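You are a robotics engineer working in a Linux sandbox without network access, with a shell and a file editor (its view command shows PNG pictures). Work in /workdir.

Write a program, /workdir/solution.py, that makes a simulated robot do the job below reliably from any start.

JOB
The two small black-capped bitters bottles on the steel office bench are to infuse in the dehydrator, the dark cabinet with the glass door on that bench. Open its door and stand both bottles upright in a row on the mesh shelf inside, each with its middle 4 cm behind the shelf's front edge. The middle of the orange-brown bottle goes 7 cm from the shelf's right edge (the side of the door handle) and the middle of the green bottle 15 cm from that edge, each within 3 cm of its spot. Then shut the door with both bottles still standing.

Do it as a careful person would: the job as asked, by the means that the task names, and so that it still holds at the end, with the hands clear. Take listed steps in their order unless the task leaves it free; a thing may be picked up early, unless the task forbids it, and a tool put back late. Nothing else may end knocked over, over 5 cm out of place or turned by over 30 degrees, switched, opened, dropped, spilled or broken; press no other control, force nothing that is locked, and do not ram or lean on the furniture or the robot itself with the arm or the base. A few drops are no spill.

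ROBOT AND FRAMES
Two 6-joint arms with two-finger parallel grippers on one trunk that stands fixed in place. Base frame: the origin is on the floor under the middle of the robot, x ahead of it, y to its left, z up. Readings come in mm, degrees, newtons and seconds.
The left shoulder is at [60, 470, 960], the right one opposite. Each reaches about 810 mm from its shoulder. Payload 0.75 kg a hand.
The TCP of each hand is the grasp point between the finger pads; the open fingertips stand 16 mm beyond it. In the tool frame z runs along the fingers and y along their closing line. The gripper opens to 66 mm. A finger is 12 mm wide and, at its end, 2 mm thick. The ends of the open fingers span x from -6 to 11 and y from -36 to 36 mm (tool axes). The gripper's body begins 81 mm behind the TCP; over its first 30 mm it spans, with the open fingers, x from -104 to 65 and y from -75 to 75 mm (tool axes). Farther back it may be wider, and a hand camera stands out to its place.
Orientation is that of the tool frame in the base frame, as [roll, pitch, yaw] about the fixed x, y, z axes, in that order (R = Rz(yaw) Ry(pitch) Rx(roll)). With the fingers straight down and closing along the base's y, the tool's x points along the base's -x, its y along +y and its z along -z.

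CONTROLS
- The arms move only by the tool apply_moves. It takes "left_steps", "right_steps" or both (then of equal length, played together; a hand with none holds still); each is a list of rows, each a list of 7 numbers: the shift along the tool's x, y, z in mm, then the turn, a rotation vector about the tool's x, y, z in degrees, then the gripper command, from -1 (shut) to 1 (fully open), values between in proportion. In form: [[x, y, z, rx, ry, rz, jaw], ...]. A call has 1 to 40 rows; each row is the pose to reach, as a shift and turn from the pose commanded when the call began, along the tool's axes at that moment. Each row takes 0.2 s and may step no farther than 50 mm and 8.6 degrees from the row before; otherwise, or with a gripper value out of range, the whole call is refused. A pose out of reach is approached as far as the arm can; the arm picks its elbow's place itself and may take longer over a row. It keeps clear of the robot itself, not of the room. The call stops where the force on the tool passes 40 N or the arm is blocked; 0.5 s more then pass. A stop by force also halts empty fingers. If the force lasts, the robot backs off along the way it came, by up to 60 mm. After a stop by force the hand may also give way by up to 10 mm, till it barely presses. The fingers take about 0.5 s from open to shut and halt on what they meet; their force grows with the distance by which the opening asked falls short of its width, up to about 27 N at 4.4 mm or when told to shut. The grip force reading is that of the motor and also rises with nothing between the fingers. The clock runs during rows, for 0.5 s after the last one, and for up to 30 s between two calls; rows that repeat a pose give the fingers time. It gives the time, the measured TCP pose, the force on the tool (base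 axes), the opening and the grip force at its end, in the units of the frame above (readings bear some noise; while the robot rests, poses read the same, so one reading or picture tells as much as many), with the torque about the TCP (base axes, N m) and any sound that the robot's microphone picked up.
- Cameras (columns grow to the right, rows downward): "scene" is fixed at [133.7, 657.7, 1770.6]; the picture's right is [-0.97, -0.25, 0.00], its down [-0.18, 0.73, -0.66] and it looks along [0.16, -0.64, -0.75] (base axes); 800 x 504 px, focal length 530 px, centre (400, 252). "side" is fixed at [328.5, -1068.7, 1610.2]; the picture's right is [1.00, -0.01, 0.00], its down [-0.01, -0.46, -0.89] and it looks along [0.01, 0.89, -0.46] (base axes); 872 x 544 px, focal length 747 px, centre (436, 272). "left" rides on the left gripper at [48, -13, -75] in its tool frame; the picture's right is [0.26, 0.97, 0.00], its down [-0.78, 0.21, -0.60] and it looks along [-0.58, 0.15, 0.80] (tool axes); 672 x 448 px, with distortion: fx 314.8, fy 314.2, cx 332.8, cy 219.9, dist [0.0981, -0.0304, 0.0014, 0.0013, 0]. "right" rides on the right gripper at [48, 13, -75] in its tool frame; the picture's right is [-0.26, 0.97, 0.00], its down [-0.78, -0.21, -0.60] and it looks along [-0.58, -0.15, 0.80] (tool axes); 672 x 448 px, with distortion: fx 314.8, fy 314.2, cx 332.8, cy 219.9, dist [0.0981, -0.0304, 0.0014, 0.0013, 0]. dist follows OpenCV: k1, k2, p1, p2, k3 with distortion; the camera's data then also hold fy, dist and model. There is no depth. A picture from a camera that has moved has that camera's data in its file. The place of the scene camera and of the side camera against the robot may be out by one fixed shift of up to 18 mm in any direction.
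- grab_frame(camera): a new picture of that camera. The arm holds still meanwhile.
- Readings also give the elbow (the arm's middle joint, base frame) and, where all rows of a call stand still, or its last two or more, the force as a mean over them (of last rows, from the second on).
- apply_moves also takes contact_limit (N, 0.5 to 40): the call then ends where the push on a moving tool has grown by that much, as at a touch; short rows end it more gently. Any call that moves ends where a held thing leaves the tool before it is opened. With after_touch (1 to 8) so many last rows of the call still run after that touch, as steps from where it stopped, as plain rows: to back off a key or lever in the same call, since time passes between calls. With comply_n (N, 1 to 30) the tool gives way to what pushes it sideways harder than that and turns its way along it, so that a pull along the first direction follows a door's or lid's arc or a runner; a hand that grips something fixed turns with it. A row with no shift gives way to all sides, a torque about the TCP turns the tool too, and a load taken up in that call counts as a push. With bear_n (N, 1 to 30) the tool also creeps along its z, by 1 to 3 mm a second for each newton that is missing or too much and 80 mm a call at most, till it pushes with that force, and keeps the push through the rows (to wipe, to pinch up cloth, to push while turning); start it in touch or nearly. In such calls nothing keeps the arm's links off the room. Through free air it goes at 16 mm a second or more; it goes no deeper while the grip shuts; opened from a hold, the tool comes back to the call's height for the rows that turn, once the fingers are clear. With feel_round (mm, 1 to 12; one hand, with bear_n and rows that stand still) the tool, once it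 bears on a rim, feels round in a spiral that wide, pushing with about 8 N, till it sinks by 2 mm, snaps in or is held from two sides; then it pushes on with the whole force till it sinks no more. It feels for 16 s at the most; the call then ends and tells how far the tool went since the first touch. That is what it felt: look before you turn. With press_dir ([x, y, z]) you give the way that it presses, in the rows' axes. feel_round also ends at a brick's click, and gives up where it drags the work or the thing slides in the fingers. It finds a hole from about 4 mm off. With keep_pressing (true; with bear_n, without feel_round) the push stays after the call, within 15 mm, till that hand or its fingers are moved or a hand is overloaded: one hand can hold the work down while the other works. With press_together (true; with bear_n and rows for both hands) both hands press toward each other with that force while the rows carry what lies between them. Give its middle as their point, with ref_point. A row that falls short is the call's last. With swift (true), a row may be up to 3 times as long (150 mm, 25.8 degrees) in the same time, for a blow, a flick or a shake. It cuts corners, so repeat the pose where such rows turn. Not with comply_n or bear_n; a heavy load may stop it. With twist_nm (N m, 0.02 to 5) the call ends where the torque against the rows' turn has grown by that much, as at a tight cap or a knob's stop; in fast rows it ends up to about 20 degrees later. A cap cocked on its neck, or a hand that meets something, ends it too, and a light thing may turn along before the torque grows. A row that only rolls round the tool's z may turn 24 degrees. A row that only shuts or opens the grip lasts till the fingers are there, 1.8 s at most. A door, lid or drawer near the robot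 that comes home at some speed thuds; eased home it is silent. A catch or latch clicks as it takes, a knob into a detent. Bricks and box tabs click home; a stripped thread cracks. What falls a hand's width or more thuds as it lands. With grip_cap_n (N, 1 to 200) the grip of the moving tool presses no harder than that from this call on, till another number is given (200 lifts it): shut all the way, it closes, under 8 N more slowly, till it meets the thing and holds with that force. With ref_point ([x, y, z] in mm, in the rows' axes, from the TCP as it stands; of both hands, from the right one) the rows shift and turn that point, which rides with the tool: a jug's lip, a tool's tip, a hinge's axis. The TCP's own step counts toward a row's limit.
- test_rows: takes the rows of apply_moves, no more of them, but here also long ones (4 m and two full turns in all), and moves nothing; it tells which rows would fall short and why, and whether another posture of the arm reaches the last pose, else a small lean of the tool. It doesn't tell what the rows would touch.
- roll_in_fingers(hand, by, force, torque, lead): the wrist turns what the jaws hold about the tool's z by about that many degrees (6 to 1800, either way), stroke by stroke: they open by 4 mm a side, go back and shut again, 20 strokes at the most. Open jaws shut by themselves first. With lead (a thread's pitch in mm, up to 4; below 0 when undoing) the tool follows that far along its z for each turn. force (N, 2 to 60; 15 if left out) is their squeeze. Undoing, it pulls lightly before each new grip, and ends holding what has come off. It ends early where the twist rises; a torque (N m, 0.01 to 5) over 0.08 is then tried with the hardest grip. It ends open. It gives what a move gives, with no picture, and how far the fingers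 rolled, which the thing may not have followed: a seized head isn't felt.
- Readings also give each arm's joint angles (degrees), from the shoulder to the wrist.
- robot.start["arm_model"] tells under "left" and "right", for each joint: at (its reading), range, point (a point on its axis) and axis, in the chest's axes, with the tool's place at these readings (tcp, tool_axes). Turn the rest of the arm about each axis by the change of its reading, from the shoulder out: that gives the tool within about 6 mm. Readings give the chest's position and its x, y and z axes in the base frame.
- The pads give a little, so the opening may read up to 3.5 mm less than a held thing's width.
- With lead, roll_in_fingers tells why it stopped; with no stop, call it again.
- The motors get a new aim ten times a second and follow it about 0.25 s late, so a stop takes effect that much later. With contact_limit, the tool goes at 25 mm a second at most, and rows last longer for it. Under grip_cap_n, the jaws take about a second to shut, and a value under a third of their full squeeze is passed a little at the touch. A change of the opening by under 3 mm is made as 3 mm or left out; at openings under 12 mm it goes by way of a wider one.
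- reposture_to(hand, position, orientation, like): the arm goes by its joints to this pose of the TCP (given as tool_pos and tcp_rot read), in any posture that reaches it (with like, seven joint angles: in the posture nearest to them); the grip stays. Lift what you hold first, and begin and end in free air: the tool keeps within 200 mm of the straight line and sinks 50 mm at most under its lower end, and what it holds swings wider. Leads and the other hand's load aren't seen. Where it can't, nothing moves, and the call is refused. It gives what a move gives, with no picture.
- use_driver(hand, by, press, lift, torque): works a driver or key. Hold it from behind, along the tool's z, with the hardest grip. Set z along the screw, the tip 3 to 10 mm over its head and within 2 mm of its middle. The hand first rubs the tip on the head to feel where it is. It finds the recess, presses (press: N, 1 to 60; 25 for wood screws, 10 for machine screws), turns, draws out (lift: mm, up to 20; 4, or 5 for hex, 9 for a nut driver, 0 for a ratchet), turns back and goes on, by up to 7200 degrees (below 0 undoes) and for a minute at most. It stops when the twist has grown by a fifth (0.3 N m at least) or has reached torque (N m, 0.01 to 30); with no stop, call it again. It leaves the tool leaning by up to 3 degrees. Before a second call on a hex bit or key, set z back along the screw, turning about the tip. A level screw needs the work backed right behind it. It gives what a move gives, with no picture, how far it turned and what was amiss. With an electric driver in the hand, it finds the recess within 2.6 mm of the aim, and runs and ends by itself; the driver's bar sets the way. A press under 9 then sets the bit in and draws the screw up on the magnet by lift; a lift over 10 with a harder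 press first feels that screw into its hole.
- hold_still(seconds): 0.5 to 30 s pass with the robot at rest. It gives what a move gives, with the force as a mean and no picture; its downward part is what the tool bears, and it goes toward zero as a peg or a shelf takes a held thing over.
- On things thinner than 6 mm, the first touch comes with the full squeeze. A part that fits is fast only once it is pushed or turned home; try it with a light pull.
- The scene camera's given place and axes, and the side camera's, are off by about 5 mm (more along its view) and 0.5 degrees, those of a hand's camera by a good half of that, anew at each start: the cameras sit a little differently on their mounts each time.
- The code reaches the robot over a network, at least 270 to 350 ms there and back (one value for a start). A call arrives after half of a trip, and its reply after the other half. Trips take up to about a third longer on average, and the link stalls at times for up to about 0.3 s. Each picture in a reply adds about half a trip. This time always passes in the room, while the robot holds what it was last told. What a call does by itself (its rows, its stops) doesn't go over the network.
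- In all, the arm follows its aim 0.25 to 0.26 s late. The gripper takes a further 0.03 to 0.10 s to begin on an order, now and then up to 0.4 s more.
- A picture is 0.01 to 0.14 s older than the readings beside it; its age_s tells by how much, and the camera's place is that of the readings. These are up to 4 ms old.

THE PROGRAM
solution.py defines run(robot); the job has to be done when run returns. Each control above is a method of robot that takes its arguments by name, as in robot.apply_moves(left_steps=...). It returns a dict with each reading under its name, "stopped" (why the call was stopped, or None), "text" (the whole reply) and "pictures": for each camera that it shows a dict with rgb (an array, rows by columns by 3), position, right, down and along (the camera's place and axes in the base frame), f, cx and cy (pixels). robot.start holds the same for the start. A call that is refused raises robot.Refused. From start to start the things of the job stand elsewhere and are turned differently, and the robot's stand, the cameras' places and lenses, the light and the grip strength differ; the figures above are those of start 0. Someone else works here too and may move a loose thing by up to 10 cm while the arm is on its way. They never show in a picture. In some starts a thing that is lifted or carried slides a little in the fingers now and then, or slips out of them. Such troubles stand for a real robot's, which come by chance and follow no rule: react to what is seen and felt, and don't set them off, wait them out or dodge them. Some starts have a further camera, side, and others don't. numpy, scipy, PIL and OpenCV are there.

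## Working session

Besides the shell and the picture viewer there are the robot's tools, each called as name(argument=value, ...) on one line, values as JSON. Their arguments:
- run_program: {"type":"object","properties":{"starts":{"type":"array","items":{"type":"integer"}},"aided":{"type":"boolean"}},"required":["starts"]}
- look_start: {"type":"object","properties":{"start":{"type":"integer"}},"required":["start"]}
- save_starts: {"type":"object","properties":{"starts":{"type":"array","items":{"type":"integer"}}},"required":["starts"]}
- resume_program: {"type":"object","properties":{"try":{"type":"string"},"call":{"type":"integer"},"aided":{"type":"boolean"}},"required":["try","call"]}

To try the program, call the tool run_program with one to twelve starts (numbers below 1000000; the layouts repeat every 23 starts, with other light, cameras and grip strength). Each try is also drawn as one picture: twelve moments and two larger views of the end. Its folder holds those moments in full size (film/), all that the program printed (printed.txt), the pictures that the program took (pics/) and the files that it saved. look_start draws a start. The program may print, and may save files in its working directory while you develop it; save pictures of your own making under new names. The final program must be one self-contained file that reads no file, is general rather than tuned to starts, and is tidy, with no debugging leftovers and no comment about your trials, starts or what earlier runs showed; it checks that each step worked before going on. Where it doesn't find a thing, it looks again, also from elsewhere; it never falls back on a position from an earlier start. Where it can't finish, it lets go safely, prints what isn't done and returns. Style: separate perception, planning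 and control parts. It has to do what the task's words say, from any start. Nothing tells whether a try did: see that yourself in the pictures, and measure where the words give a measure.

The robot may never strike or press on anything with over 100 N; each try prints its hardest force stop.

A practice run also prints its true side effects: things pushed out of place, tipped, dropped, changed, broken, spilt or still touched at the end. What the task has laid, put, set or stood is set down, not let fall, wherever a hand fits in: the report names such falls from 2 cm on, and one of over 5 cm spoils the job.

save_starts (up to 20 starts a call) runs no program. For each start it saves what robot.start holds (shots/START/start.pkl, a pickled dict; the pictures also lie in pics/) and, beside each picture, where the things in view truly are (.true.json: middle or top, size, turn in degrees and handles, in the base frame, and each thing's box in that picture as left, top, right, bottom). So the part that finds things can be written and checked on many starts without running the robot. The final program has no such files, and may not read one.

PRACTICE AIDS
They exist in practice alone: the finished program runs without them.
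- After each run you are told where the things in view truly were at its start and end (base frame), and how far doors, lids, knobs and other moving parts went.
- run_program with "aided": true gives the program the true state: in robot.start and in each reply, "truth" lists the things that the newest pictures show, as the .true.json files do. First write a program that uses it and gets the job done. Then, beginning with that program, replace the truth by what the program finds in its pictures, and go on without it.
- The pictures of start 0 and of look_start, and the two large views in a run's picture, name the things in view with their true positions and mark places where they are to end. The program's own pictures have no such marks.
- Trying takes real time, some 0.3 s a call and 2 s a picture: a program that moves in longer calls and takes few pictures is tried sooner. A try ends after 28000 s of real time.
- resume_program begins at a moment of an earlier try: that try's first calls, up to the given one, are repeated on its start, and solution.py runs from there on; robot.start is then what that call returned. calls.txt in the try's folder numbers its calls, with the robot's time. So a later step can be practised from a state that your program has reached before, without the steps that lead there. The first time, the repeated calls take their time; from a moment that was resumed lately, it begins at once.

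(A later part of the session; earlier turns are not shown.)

run_program(starts=[0,1,3], aided=true)

```text
start 0: the program ran to its end; ended at 286 s after 126 calls; force stops 0; side effects: none; picture: runs/007_start0/film.png
truly, at the start (base frame, mm): dehydrator door middle [539.0, -53.0, 1034.0], turned to 0.0 degrees (shut 0.0, open 105.0); orange bitters bottle middle [390.0, -260.0, 972.0], turned 90.0 degrees; celery bitters bottle middle [498.0, -264.0, 972.0], turned 11.0 degrees; dehydrator dry key middle [531.0, -150.0, 1195.0], slid to -0.0 (shut 0.0, open 4.0); tip cup middle [457.0, 430.0, 935.0], turned 170.0 degrees; two-unit coin middle [457.0, 446.0, 905.0], turned -137.0 degrees; fifty-cent coin middle [471.0, 422.0, 905.0], turned 63.0 degrees; orange slice middle [450.0, 600.0, 903.0], turned 90.0 degrees; orange slice middle [447.0, -20.0, 903.0], turned -114.0 degrees; coin counter switch middle [574.0, 300.0, 985.0], turned to -0.0 degrees (shut 0.0, open 44.0)
truly, at the end (base frame, mm): dehydrator door middle [539.0, -53.0, 1034.0], turned to 0.0 degrees (shut 0.0, open 105.0); celery bitters bottle middle [609.0, -44.0, 1036.0], turned 11.0 degrees; dehydrator dry key middle [531.0, -150.0, 1195.0], slid to -0.0 (shut 0.0, open 4.0); tip cup middle [457.0, 430.0, 935.0], turned 170.0 degrees; two-unit coin middle [457.0, 446.0, 905.0], turned -137.0 degrees; fifty-cent coin middle [471.0, 422.0, 905.0], turned 63.0 degrees; orange slice middle [450.0, 600.0, 903.0], turned 90.0 degrees; orange slice middle [447.0, -20.0, 903.0], turned -114.0 degrees; coin counter switch middle [574.0, 300.0, 985.0], turned to -0.0 degrees (shut 0.0, open 44.0)
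truly, parts that move: dehydrator door turns from 0 (shut) to 105 (open) degrees: 0 at the start, 0 to 72.3 on the way, 0 at the end; dehydrator dry key slides from 0 (shut) to 4 (open) mm: -0 at the start, -0 to -0 on the way, -0 at the end; coin counter switch turns from 0 (shut) to 44 (open) degrees: -0 at the start, -0 to -0 on the way, -0 at the end; dehydrator tray slides from 0 (shut) to 220 (open) mm: 0 at the start, 0 to 0 on the way, 0 at the end; dehydrator fan turns from 0 (shut) to 360 (open) degrees: 0 at the start, 0 to 0 on the way, 0 at the end
Done: both bottles stand on their spots and the door is shut.
END {'orange': array([  77.1, -247.5,   63.9]), 'green': array([  73.3, -159.3,   64. ])} calls 126 clock 284.9

start 1: the program ran to its end; ended at 342 s after 153 calls; force stops 0; side effects: none; picture: runs/007_start1/film.png
truly, at the start (base frame, mm): dehydrator door middle [489.0, -53.0, 1034.0], turned to 0.0 degrees (shut 0.0, open 105.0); orange bitters bottle middle [340.0, -224.0, 972.0], turned 90.0 degrees; celery bitters bottle middle [458.0, -239.0, 972.0], turned 99.0 degrees; dehydrator dry key middle [481.0, -150.0, 1195.0], slid to -0.0 (shut 0.0, open 4.0); tip cup middle [407.0, 466.0, 935.0], turned 170.0 degrees; one-unit coin middle [393.0, 458.0, 905.0], turned -46.0 degrees; two-unit coin middle [407.0, 482.0, 905.0], turned -137.0 degrees; fifty-cent coin middle [421.0, 458.0, 905.0], turned 63.0 degrees; orange slice middle [400.0, 600.0, 903.0], turned 90.0 degrees; coin counter switch middle [524.0, 300.0, 985.0], turned to -0.0 degrees (shut 0.0, open 44.0); orange slice middle [397.0, -20.0, 903.0], turned -114.0 degrees; date label printer print key middle [637.0, 680.0, 1014.0], slid to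 -0.0 (shut 0.0, open 4.0)
truly, at the end (base frame, mm): dehydrator door middle [489.0, -53.0, 1034.0], turned to 0.0 degrees (shut 0.0, open 105.0); orange bitters bottle middle [564.0, -134.0, 1036.0], turned 90.0 degrees; celery bitters bottle middle [566.0, -48.0, 1036.0], turned 101.0 degrees; tip cup middle [407.0, 466.0, 935.0], turned 170.0 degrees; one-unit coin middle [393.0, 458.0, 905.0], turned -46.0 degrees; two-unit coin middle [407.0, 482.0, 905.0], turned -137.0 degrees; dehydrator dry key middle [481.0, -150.0, 1195.0], slid to -0.0 (shut 0.0, open 4.0); fifty-cent coin middle [421.0, 458.0, 905.0], turned 63.0 degrees; orange slice middle [400.0, 600.0, 903.0], turned 90.0 degrees; coin counter switch middle [524.0, 300.0, 985.0], turned to -0.0 degrees (shut 0.0, open 44.0); orange slice middle [397.0, -20.0, 903.0], turned -114.0 degrees; date label printer print key middle [637.0, 680.0, 1014.0], slid to -0.0 (shut 0.0, open 4.0)
truly, parts that move: dehydrator door turns from 0 (shut) to 105 (open) degrees: 0 at the start, 0 to 72.5 on the way, 0 at the end; dehydrator dry key slides from 0 (shut) to 4 (open) mm: -0 at the start, -0 to -0 on the way, -0 at the end; coin counter switch turns from 0 (shut) to 44 (open) degrees: -0 at the start, -0 to -0 on the way, -0 at the end; date label printer print key slides from 0 (shut) to 4 (open) mm: -0 at the start, -0 to -0 on the way, -0 at the end; dehydrator tray slides from 0 (shut) to 220 (open) mm: 0 at the start, 0 to 0 on the way, -0 at the end; dehydrator fan turns from 0 (shut) to 360 (open) degrees: 0 at the start, 0 to 0 on the way, 0 at the end
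Done: both bottles stand on their spots and the door is shut.
END {'orange': array([  77.5, -249.4,   64.5]), 'green': array([  76.3, -157.1,   64.1])} calls 153 clock 341.1

start 3: the program ran to its end; ended at 454 s after 260 calls; force stops 25, the hardest at 40 N; side effects: none; picture: runs/007_start3/film.png
truly, at the start (base frame, mm): dehydrator door middle [539.0, -3.0, 1034.0], turned to 0.0 degrees (shut 0.0, open 105.0); orange bitters bottle middle [381.0, -253.0, 972.0], turned 177.0 degrees; celery bitters bottle middle [499.0, -218.0, 972.0], turned 85.0 degrees; dehydrator dry key middle [531.0, -100.0, 1195.0], slid to -0.0 (shut 0.0, open 4.0); tip cup middle [457.0, 468.0, 935.0], turned 170.0 degrees; two-unit coin middle [457.0, 484.0, 905.0], turned -137.0 degrees; fifty-cent coin middle [471.0, 460.0, 905.0], turned 63.0 degrees; orange slice middle [450.0, 650.0, 903.0], turned 90.0 degrees; coin counter switch middle [574.0, 350.0, 985.0], turned to -0.0 degrees (shut 0.0, open 44.0); orange slice middle [447.0, 30.0, 903.0], turned -114.0 degrees
truly, at the end (base frame, mm): dehydrator door middle [539.0, -3.0, 1034.0], turned to 0.0 degrees (shut 0.0, open 105.0); tip cup middle [457.0, 468.0, 935.0], turned 170.0 degrees; dehydrator dry key middle [531.0, -100.0, 1195.0], slid to -0.0 (shut 0.0, open 4.0); two-unit coin middle [457.0, 484.0, 905.0], turned -137.0 degrees; fifty-cent coin middle [471.0, 460.0, 905.0], turned 63.0 degrees; orange slice middle [450.0, 650.0, 903.0], turned 90.0 degrees; coin counter switch middle [574.0, 350.0, 985.0], turned to -0.0 degrees (shut 0.0, open 44.0); orange slice middle [447.0, 30.0, 903.0], turned -114.0 degrees
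truly, parts that move: dehydrator door turns from 0 (shut) to 105 (open) degrees: 0 at the start, 0 to 72.5 on the way, 0 at the end; dehydrator dry key slides from 0 (shut) to 4 (open) mm: -0 at the start, -0 to -0 on the way, -0 at the end; coin counter switch turns from 0 (shut) to 44 (open) degrees: -0 at the start, -0 to -0 on the way, -0 at the end; dehydrator tray slides from 0 (shut) to 220 (open) mm: 0 at the start, 0 to 0 on the way, 0 at the end; dehydrator fan turns from 0 (shut) to 360 (open) degrees: 0 at the start, 0 to 0 on the way, 0 at the end
Setback: there is no room for the bottle as it hangs now.
Setback: the orange bottle has slid in the fingers.
Setback: the orange bottle is not where it was.
Done: both bottles stand on their spots and the door is shut.
END {'green': array([  73.9, -159.6,   64.1]), 'orange': array([  73.6, -246.2,   63.6])} calls 260 clock 453.9
```

View /workdir/runs/007_start3/film.png

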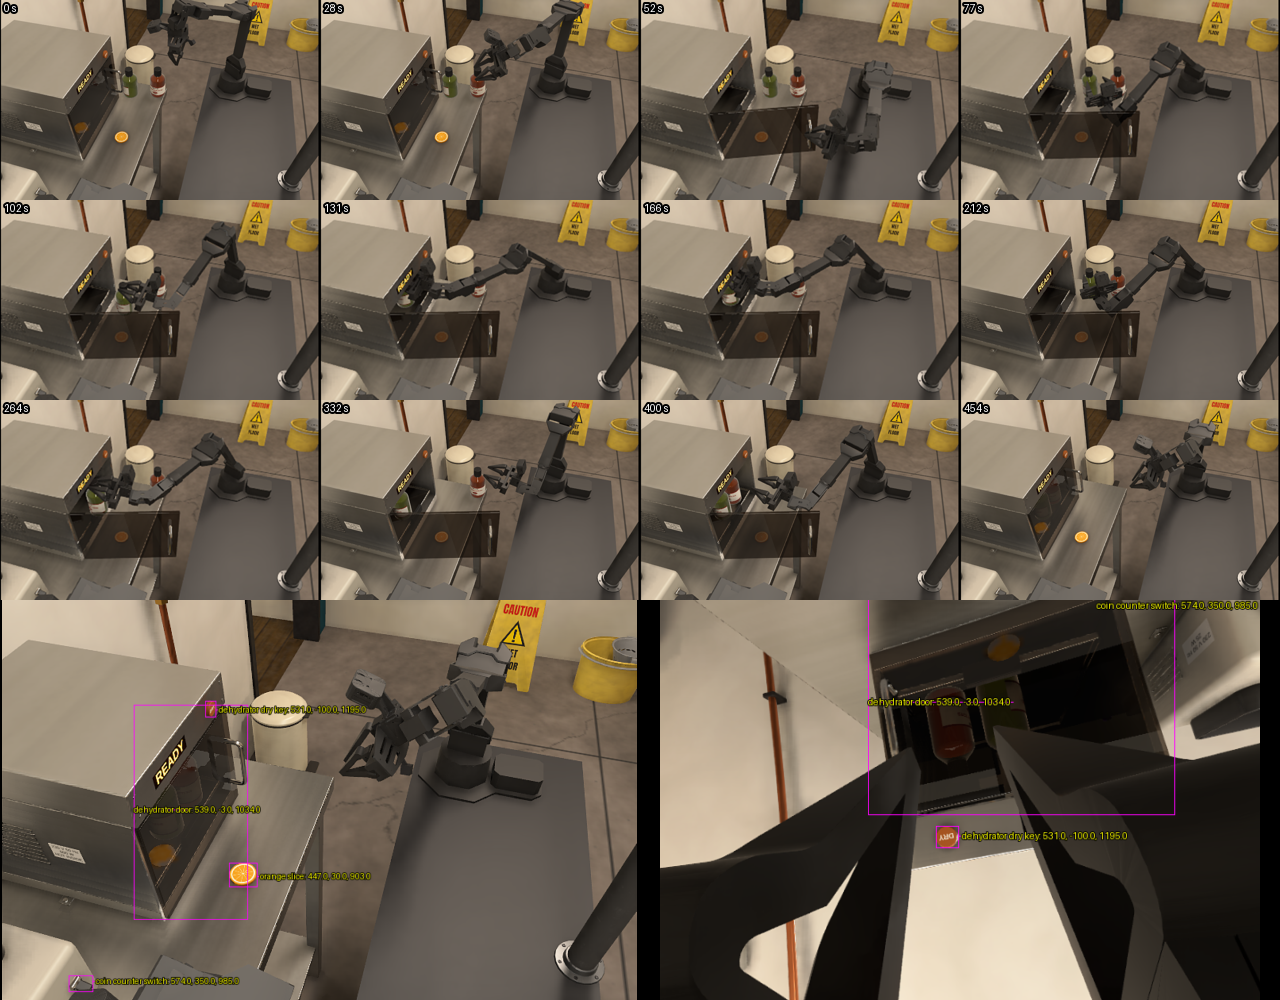

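```bash
cd /workdir; grep -v "^      miss" runs/007_start3/trace.txt | cut -c1-210 | sed -n '/SHELVE/,$p' | head -150
```

```text
SHELVE green
PICK_UP green
  #27 jaw 66 -> 65.9 way [-266.4 -249.3  291.    10.    45.1]  
  #28 t=77 r n=16 way [ -83.2 -330.8  129.6  -49.9  -10. ] lag [-0.14, -0.37, -1.16, -0.52, 0.29, -0.4] F [-10.1, -17.9, 3.1] w 65.9  
  #29 see right 0/14 door 72.7 [0. 0. 0.] [ 0.1  0.3 -0.1 -1.7  0.1 -0.6]
    standing green (array([ -33.2, -384. ,   -5.2]), 'by', array([ 3.5,  0.9, -5.1])) [0.51, 0.76]
  #30 t=80 r n=8 way [ -53.1 -357.8  121.7  -50.   -10.1] lag [-0.13, -3.04, 0.6, -0.33, -0.07, 0.53] F [11.5, 18.1, -6.3] w 65.9  
  #31 t=81 r n=3 way [ -53.4 -358.3  122.6  -50.   -10.1] lag [-0.13, -2.84, 0.4, -0.26, -0.01, 0.31] F [12.4, 18.6, -7.0] w 65.9  
  #32 see right 0/21 door 72.7 [0. 0. 0.] [ 0.1  0.3 -0.1 -1.7  0.1 -0.6]
    standing green (array([ -33.4, -383.9,   -5.1]), 'by', array([-0.2,  0. ,  0.1])) [0.67, 0.68]
  #33 t=84 r n=7 way [ -32.5 -385.7  125.1  -50.3   -9.8] lag [-0.16, -2.4, 0.27, -0.68, -0.17, 0.57] F [12.9, 17.7, -5.8] w 65.9  
  #34 TRUE celery [ -31.7 -383.3    0.6] tilt 1
  #34 jaw 0 -> 28.7 way [ -32.6 -385.9  126.   -49.9  -10. ]  
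  #35 see right 0/0 door 72.7 [0. 0. 0.] [ 0.1  0.3 -0.1 -1.7  0.1 -0.6]
    held green (array([ -34.8, -385. ,   -3.9]), array([-0., -0.]), 'by', array([-1.4, -1. ,  1.2]), 'tool', array([-0.5, -1. , -2.1])) [0.67, 0.64]
BRING [ -34.8 -385.    18.   -50. ] 8.0
  #36 TRUE celery [ -30.7 -383.3   27.6] tilt 1
  #36 t=89 r n=5 way [ -33.  -386.1  153.5  -50.   -10.2] lag [-0.15, -2.82, -0.6, -0.78, -0.02, 0.05] F [4.5, 6.9, -10.5] w 28.7  
  #37 TRUE celery [ -31.7 -383.3   25.6] tilt 1
  #37 t=91 r n=3 way [ -33.2 -386.6  151.5  -49.9  -10. ] lag [-0.15, -0.43, -0.29, -0.61, 0.08, -0.21] F [1.9, 1.7, 2.4] w 28.7  
  #38 TRUE celery [ -31.7 -384.3   23.6] tilt 1
  #38 t=92 r n=3 way [ -32.7 -387.2  149.5  -50.1  -10.1] lag [-0.05, -0.63, -0.6, -0.56, 0.12, -0.14] F [-1.9, -2.0, 1.3] w 28.7  
  #39 see right 0/0 door 72.7 [0. 0. 0.] [ 0.1  0.3 -0.1 -1.7  0.1 -0.6]
    held green (array([ -33.5, -386.1,   19.7]), array([-0.3, -0.2]), 'by', array([ 0.7, -0.2,  0. ]), 'tool', array([-0.4, -0.6, -1.4])) [0.6, 0.6]
CARRY [ -62. -256.   18.    0.]
BRING [ -68.  -337.    19.1  -40.2] 16.0
  #40 TRUE celery [ -65.8 -335.3   20.6] tilt 0
  #40 t=96 r n=7 way [ -67.1 -337.7  146.6  -40.3  -10. ] lag [0.11, -3.45, -0.11, -1.18, -0.0, 0.09] F [9.4, 15.9, -9.1] w 28.7  
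  #41 see right 0/4 door 72.7 [0. 0. 0.] [ 0.1  0.3 -0.1 -1.7  0.1 -0.6]
    held green (array([ -70.1, -337. ,   16.3]), array([0.2, 0.2]), 'by', array([-0.9,  0.8, -0.4]), 'tool', array([-0.2, -0.6, -2.7])) [0.71, 0.58]
  #42 t=98 r n=3 way [ -67.  -337.6  147.1  -40.2  -10.1] lag [-0.21, -3.42, -0.41, -1.15, -0.03, -0.13] F [0.4, 1.6, -10.9] w 28.7  
BRING [ -62. -256.   18.    0.] 16.0
  #43 TRUE celery [ -57.  -253.3   28.6] tilt 2
  #43 t=102 r n=12 way [ -58.2 -256.5  154.3   -0.1  -10.6] lag [0.03, -3.33, 0.13, -0.67, 0.14, -0.0] F [7.5, 16.9, -9.6] w 28.7  
  #44 TRUE celery [ -59.  -251.3   20.6] tilt 1
  #44 t=103 r n=3 way [ -60.1 -254.7  146.1    0.2   -9.8] lag [-0.09, -1.14, -0.27, -0.67, 0.34, -0.11] F [-1.6, -5.4, 1.3] w 28.7  
  #45 see right 0/26 door 72.7 [0. 0. 0.] [ 0.1  0.3 -0.1 -1.7  0.1 -0.6]
    held green (array([ -63.9, -254.4,   15.4]), array([ 0.3, -0. ]), 'by', array([-0.5,  0.9, -0.5]), 'tool', array([ 0.2,  0.3, -3.2])) [0.71, 0.7]
  #46 TRUE celery [ -57.  -254.3   20.6] tilt 0
  #46 t=105 r n=3 way [ -58.1 -256.4  146.1   -0.1   -9.8] lag [-0.08, -3.29, -0.13, -0.89, 0.36, 0.27] F [-1.1, -1.2, -9.2] w 28.7  
BRING [ -62. -256.   96.    0.] 8.0
  #47 TRUE celery [ -58.  -257.3  107.6] tilt 1
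  #47 t=109 r n=13 way [ -59.2 -258.8  233.2   -0.3  -10.6] lag [-0.08, -3.25, -0.95, -0.43, -0.22, -0.02] F [-0.9, -0.5, -12.9] w 28.6  
  #48 TRUE celery [ -58.  -254.3  100.6] tilt 0
  #48 t=110 r n=3 way [ -58.  -255.3  225.7    0.2  -10. ] lag [-0.04, -1.25, -0.62, -0.43, 0.38, -0.08] F [-2.6, -4.5, -0.3] w 28.6  
  #49 see right 0/18 door 72.7 [0. 0. 0.] [ 0.1  0.3 -0.1 -1.7  0.1 -0.6]
    held green (array([ -61.7, -255.6,   95.6]), array([ 0.1, -0.1]), 'by', array([-0.5, -0.7,  0.6]), 'tool', array([-0.5, -0.4, -3.6])) [0.75, 0.71]
BRING [ -36. -256.   96.    0.] 8.0
  #50 TRUE celery [ -33.  -254.3  100.6] tilt 0
  #50 t=113 r n=6 way [ -33.8 -255.6  226.4    0.1  -10. ] lag [-0.28, -0.9, -1.39, -0.95, 0.09, -0.29] F [-11.8, -14.3, -3.5] w 28.4  
  #51 see right 0/11 door 72.7 [0. 0. 0.] [ 0.1  0.3 -0.1 -1.7  0.1 -0.6]
    held green (array([ -37.6, -255.4,   96.1]), array([ 0. , -0.2]), 'by', array([-0.2,  0.2, -0.2]), 'tool', array([-0.4, -0.2, -3.8])) [0.76, 0.77]
BRING [   1.3 -256.    96.     0. ] 8.0
  #52 TRUE celery [   6.  -253.2  100.6] tilt 1
  #52 t=116 r n=7 way [   5.4 -255.3  226.9   -0.   -10.3] lag [-0.16, -1.34, -0.94, -0.72, -0.02, -0.05] F [-13.3, -15.3, -3.5] w 28.4  
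  #53 see right 0/26 door 72.7 [0. 0. 0.] [ 0.1  0.3 -0.1 -1.7  0.1 -0.6]
    held green (array([   2. , -255.4,   95.9]), array([-0.3,  0. ]), 'by', array([-0.2,  0.2, -0.7]), 'tool', array([ 0.2, -0. , -4.1])) [0.76, 0.76]
BRING [  38.7 -256.    96.     0. ] 8.0
  #54 TRUE celery [  40.  -253.1   98.6] tilt 3
  #54 t=119 r n=7 way [  41.8 -254.7  227.     0.   -10.1] lag [-0.3, -1.32, -1.12, -0.83, 0.0, 0.18] F [-14.6, -16.1, -4.1] w 27.4  
  #55 see right 0/7 door 72.7 [0. 0. 0.] [ 0.1  0.3 -0.1 -1.7  0.1 -0.6]
    held green (array([  35.3, -255.8,   92.3]), array([-0.1,  0.3]), 'by', array([-2.7, -0.4, -3.8]), 'tool', array([ 3.5, -0.4, -7.4])) [0.64, 0.7]
  #56 TRUE celery [  44.  -254.1  100.6] tilt 2
  #56 t=121 r n=3 way [  45.7 -256.1  229.7    0.    -9.9] lag [-0.11, -1.26, -1.28, -0.59, 0.14, -0.37] F [-15.5, -16.3, -3.9] w 27.4  
BRING [  76. -256.   96.    0.] 8.0
  #57 TRUE celery [  80.  -252.   103.6] tilt 2
  #57 t=124 r n=7 way [  82.1 -254.7  232.8   -0.   -10.2] lag [-0.27, -1.34, -0.91, -0.54, 0.02, 0.41] F [-18.2, -18.7, -4.0] w 27.4  
  #58 see right 0/0 door 72.7 [0. 0. 0.] [ 0.1  0.3 -0.1 -1.7  0.1 -0.6]
    held green (array([  79.5, -255.9,   98.2]), array([-2.6,  0.6]), 'by', array([-1.8,  0.5, -0. ]), 'tool', array([ 3.2,  0.1, -9.2])) [0.66, 0.84]
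  #59 TRUE celery [  82.  -253.    99.6] tilt 0
  #59 t=126 r n=4 way [  86.2 -256.1  229.8   -0.1   -7.9] lag [0.02, -3.43, -1.09, -0.09, -0.04, -0.51] F [-6.7, -5.6, -11.0] w 27.4  
BRING [  76. -225.   96.    0.] 8.0
  #60 TRUE celery [  79.9 -220.   100.6] tilt 0
  #60 t=128 r n=6 way [  84.4 -223.1  230.4    0.4   -7.5] lag [0.15, -1.23, -1.38, -0.48, 0.69, -0.15] F [-17.0, -21.2, -5.3] w 27.4  
  #61 see right 0/0 door 72.7 [0. 0. 0.] [ 0.1  0.3 -0.1 -1.7  0.1 -0.6]
    held green (array([  75.4, -223.9,   96.4]), array([0.1, 0.4]), 'by', array([-0. ,  0.1,  0.3]), 'tool', array([ 2.9,  0.2, -9.2])) [0.81, 0.82]
BRING [  76. -194.   96.    0.] 8.0
  #62 TRUE celery [  78.8 -191.   100.6] tilt 0
  #62 t=131 r n=6 way [  83.3 -193.1  230.2    0.3   -7.6] lag [0.08, -0.86, -2.22, -0.19, 0.35, -0.61] F [-19.1, -26.5, -5.9] w 27.4  
  #63 see right 0/0 door 72.7 [0. 0. 0.] [ 0.1  0.3 -0.1 -1.7  0.1 -0.6]
    held green (array([  74.6, -194.5,   95.8]), array([0. , 0.4]), 'by', array([ 0.1, -0.6, -0.3]), 'tool', array([ 3.2, -0.4, -9.1])) [0.8, 0.81]
!! SETBACK there is no room for the bottle as it hangs now
LET_GO
PUT_BACK
  #64 see right 0/0 door 72.7 [0. 0. 0.] [ 0.1  0.3 -0.1 -1.7  0.1 -0.6]
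    held green (array([  74.5, -194.4,   95.8]), array([0. , 0.4]), 'by', array([-0. ,  0.1,  0.1]), 'tool', array([ 3.2, -0.3, -9.2])) [0.8, 0.82]
  #65 t=134 r n=3 way [  83.8 -192.7  230.9    0.2   -7.6] lag [0.12, -1.04, -1.79, -0.36, 0.35, -0.41] F [-20.4, -25.7, -6.3] w 27.4  
  #66 see right 0/0 door 72.7 [0. 0. 0.] [ 0.1  0.3 -0.1 -1.7  0.1 -0.6]
    held green (array([  75. , -193.9,   96.7]), array([0. , 0.3]), 'by', array([-0.1, -0.2,  0.1]), 'tool', array([ 3. , -0.4, -9.2])) [0.81, 0.79]
  #67 TRUE celery [  77.8 -197.    99.6] tilt 1
  #67 t=136 r n=6 way [  82.9 -198.2  228.2   -0.2   -7.1] lag [-2.02, -10.28, 9.99, -5.76, -0.7, 7.7] F [-19.3, -23.4, -6.0] w 27.4 stopped in row 3 (right hand): the force on the tool passed its limit at 40 N
  #68 see right 0/0 door 72.7 [0. 0. 0.] [ 0.1  0.3 -0.1 -1.7  0.1 -0.6]
    held green (array([  72.9, -200. ,   93.3]), array([0.5, 1.2]), 'by', array([-0. ,  1.3, -0.8]), 'tool', array([ 3.8,  0.9, -9.3])) [0.8, 0.82]
  #69 TRUE celery [  76.8 -197.   104.6] tilt 0
  #69 t=139 r n=6 way [  81.8 -200.8  233.8   -0.    -7.6] lag [-2.01, -9.66, 9.37, -5.07, -0.76, 6.15] F [-18.3, -23.3, -5.9] w 27.4 stopped in row 4 (right hand): the force on the tool passed its limit at 40 
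  #70 see right 0/0 door 72.7 [0. 0. 0.] [ 0.1  0.3 -0.1 -1.7  0.1 -0.6]
    held green (array([  72.5, -200.4,  100.4]), array([-0. ,  0.1]), 'by', array([-0.7, -0.4,  1.7]), 'tool', array([ 2. ,  0.5, -9.8])) [0.8, 0.82]
  #71 TRUE celery [  76.8 -199.   101.6] tilt 1
  #71 t=141 r n=6 way [  81.8 -201.7  233.6    0.1   -7.7] lag [-1.94, -9.01, 8.43, -4.76, -0.56, 6.1] F [-8.6, -11.0, -4.6] w 27.0 stopped in row 4 (right hand): the force on the tool passed its limit at 40 N 
  #72 see right 0/0 door 72.7 [0. 0. 0.] [ 0.1  0.3 -0.1 -1.7  0.1 -0.6]
    held green (array([  74.6, -202.3,   96.6]), array([-1.9,  0.3]), 'by', array([-2.1, -0.5, -3.7]), 'tool', array([  5.4,  -0. , -12.4])) [0.63, 0.8]
  #73 TRUE celery [  74.8 -200.    95.6] tilt 2
  #73 t=143 r n=9 way [  82.  -203.1  228.     0.1   -7.2] lag [-4.2, -14.43, 15.72, -5.35, -2.53, 8.04] F [-15.4, -17.7, -6.7] w 26.3 stopped in row 4 (right hand): the force on the tool passed its limit at 40
  #74 TRUE celery [  74.8 -199.    98.6] tilt 3
  #74 see right 0/0 door 72.7 [0. 0. 0.] [ 0.1  0.3 -0.1 -1.7  0.1 -0.6]
    held green (array([  70.9, -202.5,   92.3]), array([-1.4,  0.3]), 'by', array([-2.8,  1.3,  1.1]), 'tool', array([  3.9,   1.3, -14.9])) [0.67, 0.75]
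  #75 TRUE celery [  74.8 -201.    98.6] tilt 3
  #75 t=145 r n=9 way [  81.7 -204.1  232.     0.3   -7.7] lag [-4.41, -13.67, 14.97, -4.8, -2.62, 7.88] F [-15.0, -17.0, -6.3] w 26.3 stopped in row 4 (right hand): the force on the tool passed its limit at 40
  #76 see right 0/0 door 72.7 [0. 0. 0.] [ 0.1  0.3 -0.1 -1.7  0.1 -0.6]
    held green (array([  72. , -204.7,   93. ]), array([-1.9,  0.4]), 'by', array([ 0.3, -0.8, -3.2]), 'tool', array([  7.2,   0.5, -15.1])) [0.71, 0.67]
  #77 TRUE celery [  75.9 -203.    99.6] tilt 3
  #77 t=148 r n=9 way [  82.3 -206.   232.5    0.4   -7.8] lag [-4.14, -13.31, 13.71, -3.87, -2.53, 6.5] F [-15.9, -19.4, -7.4] w 26.3 stopped in row 4 (right hand): the force on the tool passed its limit at 40
  #78 see right 0/0 door 72.7 [0. 0. 0.] [ 0.1  0.3 -0.1 -1.7  0.1 -0.6]
    held green (array([  72.7, -206.1,   94.3]), array([-2. ,  0.3]), 'by', array([-0.1,  0.4,  0.8]), 'tool', array([  6.3,   0.9, -15.1])) [0.73, 0.76]
  #79 TRUE celery [  73.9 -204.    98.6] tilt 3
  #79 t=150 r n=10 way [  80.4 -206.8  232.1    0.4   -7.9] lag [-1.16, -18.09, 22.39, -5.23, 1.66, 9.76] F [-17.1, -18.9, -6.8] w 26.3 stopped in row 4 (right hand): the force on the tool passed its limit at 4
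  #80 see right 0/0 door 72.7 [0. 0. 0.] [ 0.1  0.3 -0.1 -1.7  0.1 -0.6]
    held green (array([  71.5, -207.3,   93.3]), array([-2.1,  0.4]), 'by', array([ 0.3, -0.4, -0.6]), 'tool', array([  6.9,   0.5, -14.8])) [0.7, 0.77]
  #81 TRUE celery [  72.9 -205.   100.6] tilt 3
  #81 t=152 r n=10 way [  79.4 -207.9  233.3    0.5   -7.9] lag [-1.11, -17.61, 21.59, -4.93, 1.67, 9.31] F [-11.5, -13.8, -5.7] w 26.3 stopped in row 4 (right hand): the force on the tool passed its limit at 4
  #82 see right 0/0 door 72.7 [0. 0. 0.] [ 0.1  0.3 -0.1 -1.7  0.1 -0.6]
    held green (array([  70.7, -208.5,   94.4]), array([-2.2,  0.3]), 'by', array([ 0.2, -0.3, -0.1]), 'tool', array([  7. ,   0.2, -14.7])) [0.73, 0.76]
  #83 TRUE celery [  72.9 -207.    98.6] tilt 3
  #83 t=155 r n=9 way [  78.7 -209.5  232.2    0.2   -7.8] lag [-1.07, -17.29, 20.86, -4.8, 1.4, 8.77] F [-15.1, -16.6, -6.2] w 26.3 stopped in row 4 (right hand): the force on the tool passed its limit at 40 N
  #84 see right 0/0 door 72.7 [0. 0. 0.] [ 0.1  0.3 -0.1 -1.7  0.1 -0.6]
    held green (array([  69.6, -209.5,   94. ]), array([-2. ,  0.2]), 'by', array([-0.2,  0.3,  0.7]), 'tool', array([  6.3,   0.5, -14.8])) [0.72, 0.75]
  #85 TRUE celery [  69.9 -206.    95.6] tilt 3
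  #85 t=157 r n=12 way [  75.9 -207.7  228.6    0.4   -7.5] lag [2.32, -21.4, 27.82, -5.29, 5.48, 11.42] F [-12.9, -15.2, -7.1] w 26.3 stopped in row 4 (right hand): the force on the tool passed its limit at 40
  #86 see right 0/0 door 72.7 [0. 0. 0.] [ 0.1  0.3 -0.1 -1.7  0.1 -0.6]
    held green (array([  66.5, -209.4,   90.7]), array([-1.7,  0.9]), 'by', array([ 0.6, -0.1,  0.2]), 'tool', array([  6.2,   0.4, -14.2])) [0.7, 0.79]
  #87 TRUE celery [  67.9 -207.   101.6] tilt 3
  #87 t=159 r n=12 way [  73.9 -209.4  234.3    0.2   -7.9] lag [2.29, -20.84, 27.62, -5.09, 5.16, 11.16] F [-16.0, -20.3, -7.4] w 26.3 stopped in row 4 (right hand): the force on the tool passed its limit at 4
  #88 see right 0/0 door 72.7 [0. 0. 0.] [ 0.1  0.3 -0.1 -1.7  0.1 -0.6]
    held green (array([  64.9, -209.9,   95.7]), array([-2.1,  0.4]), 'by', array([-0.6,  0. , -0.6]), 'tool', array([  6.7,   0.5, -14.9])) [0.69, 0.75]
  #89 TRUE celery [  66.9 -208.    98.6] tilt 3
  #89 t=162 r n=12 way [  73.4 -210.1  230.8    0.1   -7.8] lag [2.22, -20.71, 26.64, -4.64, 4.85, 10.82] F [-15.3, -18.3, -7.0] w 26.3 stopped in row 4 (right hand): the force on the tool passed its limit at 4
  #90 see right 0/0 door 72.7 [0. 0. 0.] [ 0.1  0.3 -0.1 -1.7  0.1 -0.6]
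    held green (array([  64.3, -212. ,   92.7]), array([-2.1,  1. ]), 'by', array([0. , 0. , 0.5]), 'tool', array([  6.3,   0.5, -14.8])) [0.71, 0.76]
  #91 TRUE celery [  64.9 -208.   100.6] tilt 3
  #91 t=164 r n=16 way [  70.6 -210.4  233.3    0.2   -8.1] lag [5.8, -23.88, 32.46, -3.73, 8.79, 11.26] F [-13.8, -16.1, -7.2] w 26.3 stopped in row 4 (right hand): the force on the tool passed its limit at 40
  #92 see right 0/0 door 72.7 [0. 0. 0.] [ 0.1  0.3 -0.1 -1.7  0.1 -0.6]
    held green (array([  62.2, -210.7,   94.3]), array([-2.3,  0.3]), 'by', array([ 0.1, -0.2, -0.8]), 'tool', array([  7.1,   0.3, -14.8])) [0.73, 0.77]
  #93 TRUE celery [  61.9 -208.    97.6] tilt 3
  #93 t=166 r n=15 way [  67.5 -209.5  230.1    0.2   -8. ] lag [5.52, -23.61, 31.24, -3.19, 8.36, 10.8] F [-16.1, -17.6, -6.2] w 26.3 stopped in row 4 (right hand): the force on the tool passed its limit at 40
  #94 see right 0/0 door 72.7 [0. 0. 0.] [ 0.1  0.3 -0.1 -1.7  0.1 -0.6]
    held green (array([  59.3, -211.7,   91.6]), array([-2.2,  0.8]), 'by', array([ 0.4, -0.6,  0.5]), 'tool', array([  6.7,  -0.3, -14.3])) [0.73, 0.82]
  #95 TRUE celery [  57.9 -208.    97.6] tilt 3
  #95 t=169 r n=15 way [  63.  -210.5  231.2    0.2   -8.3] lag [5.31, -22.63, 29.61, -2.41, 7.86, 9.52] F [-14.2, -18.2, -6.3] w 26.3 stopped in row 4 (right hand): the force on the tool passed its limit at 40
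  #96 see right 0/0 door 72.7 [0. 0. 0.] [ 0.1  0.3 -0.1 -1.7  0.1 -0.6]
    held green (array([  55.5, -211.3,   91.8]), array([-2.5,  0.4]), 'by', array([ 0. ,  0.5, -0.9]), 'tool', array([  7.6,   0.2, -14.4])) [0.75, 0.8]
```

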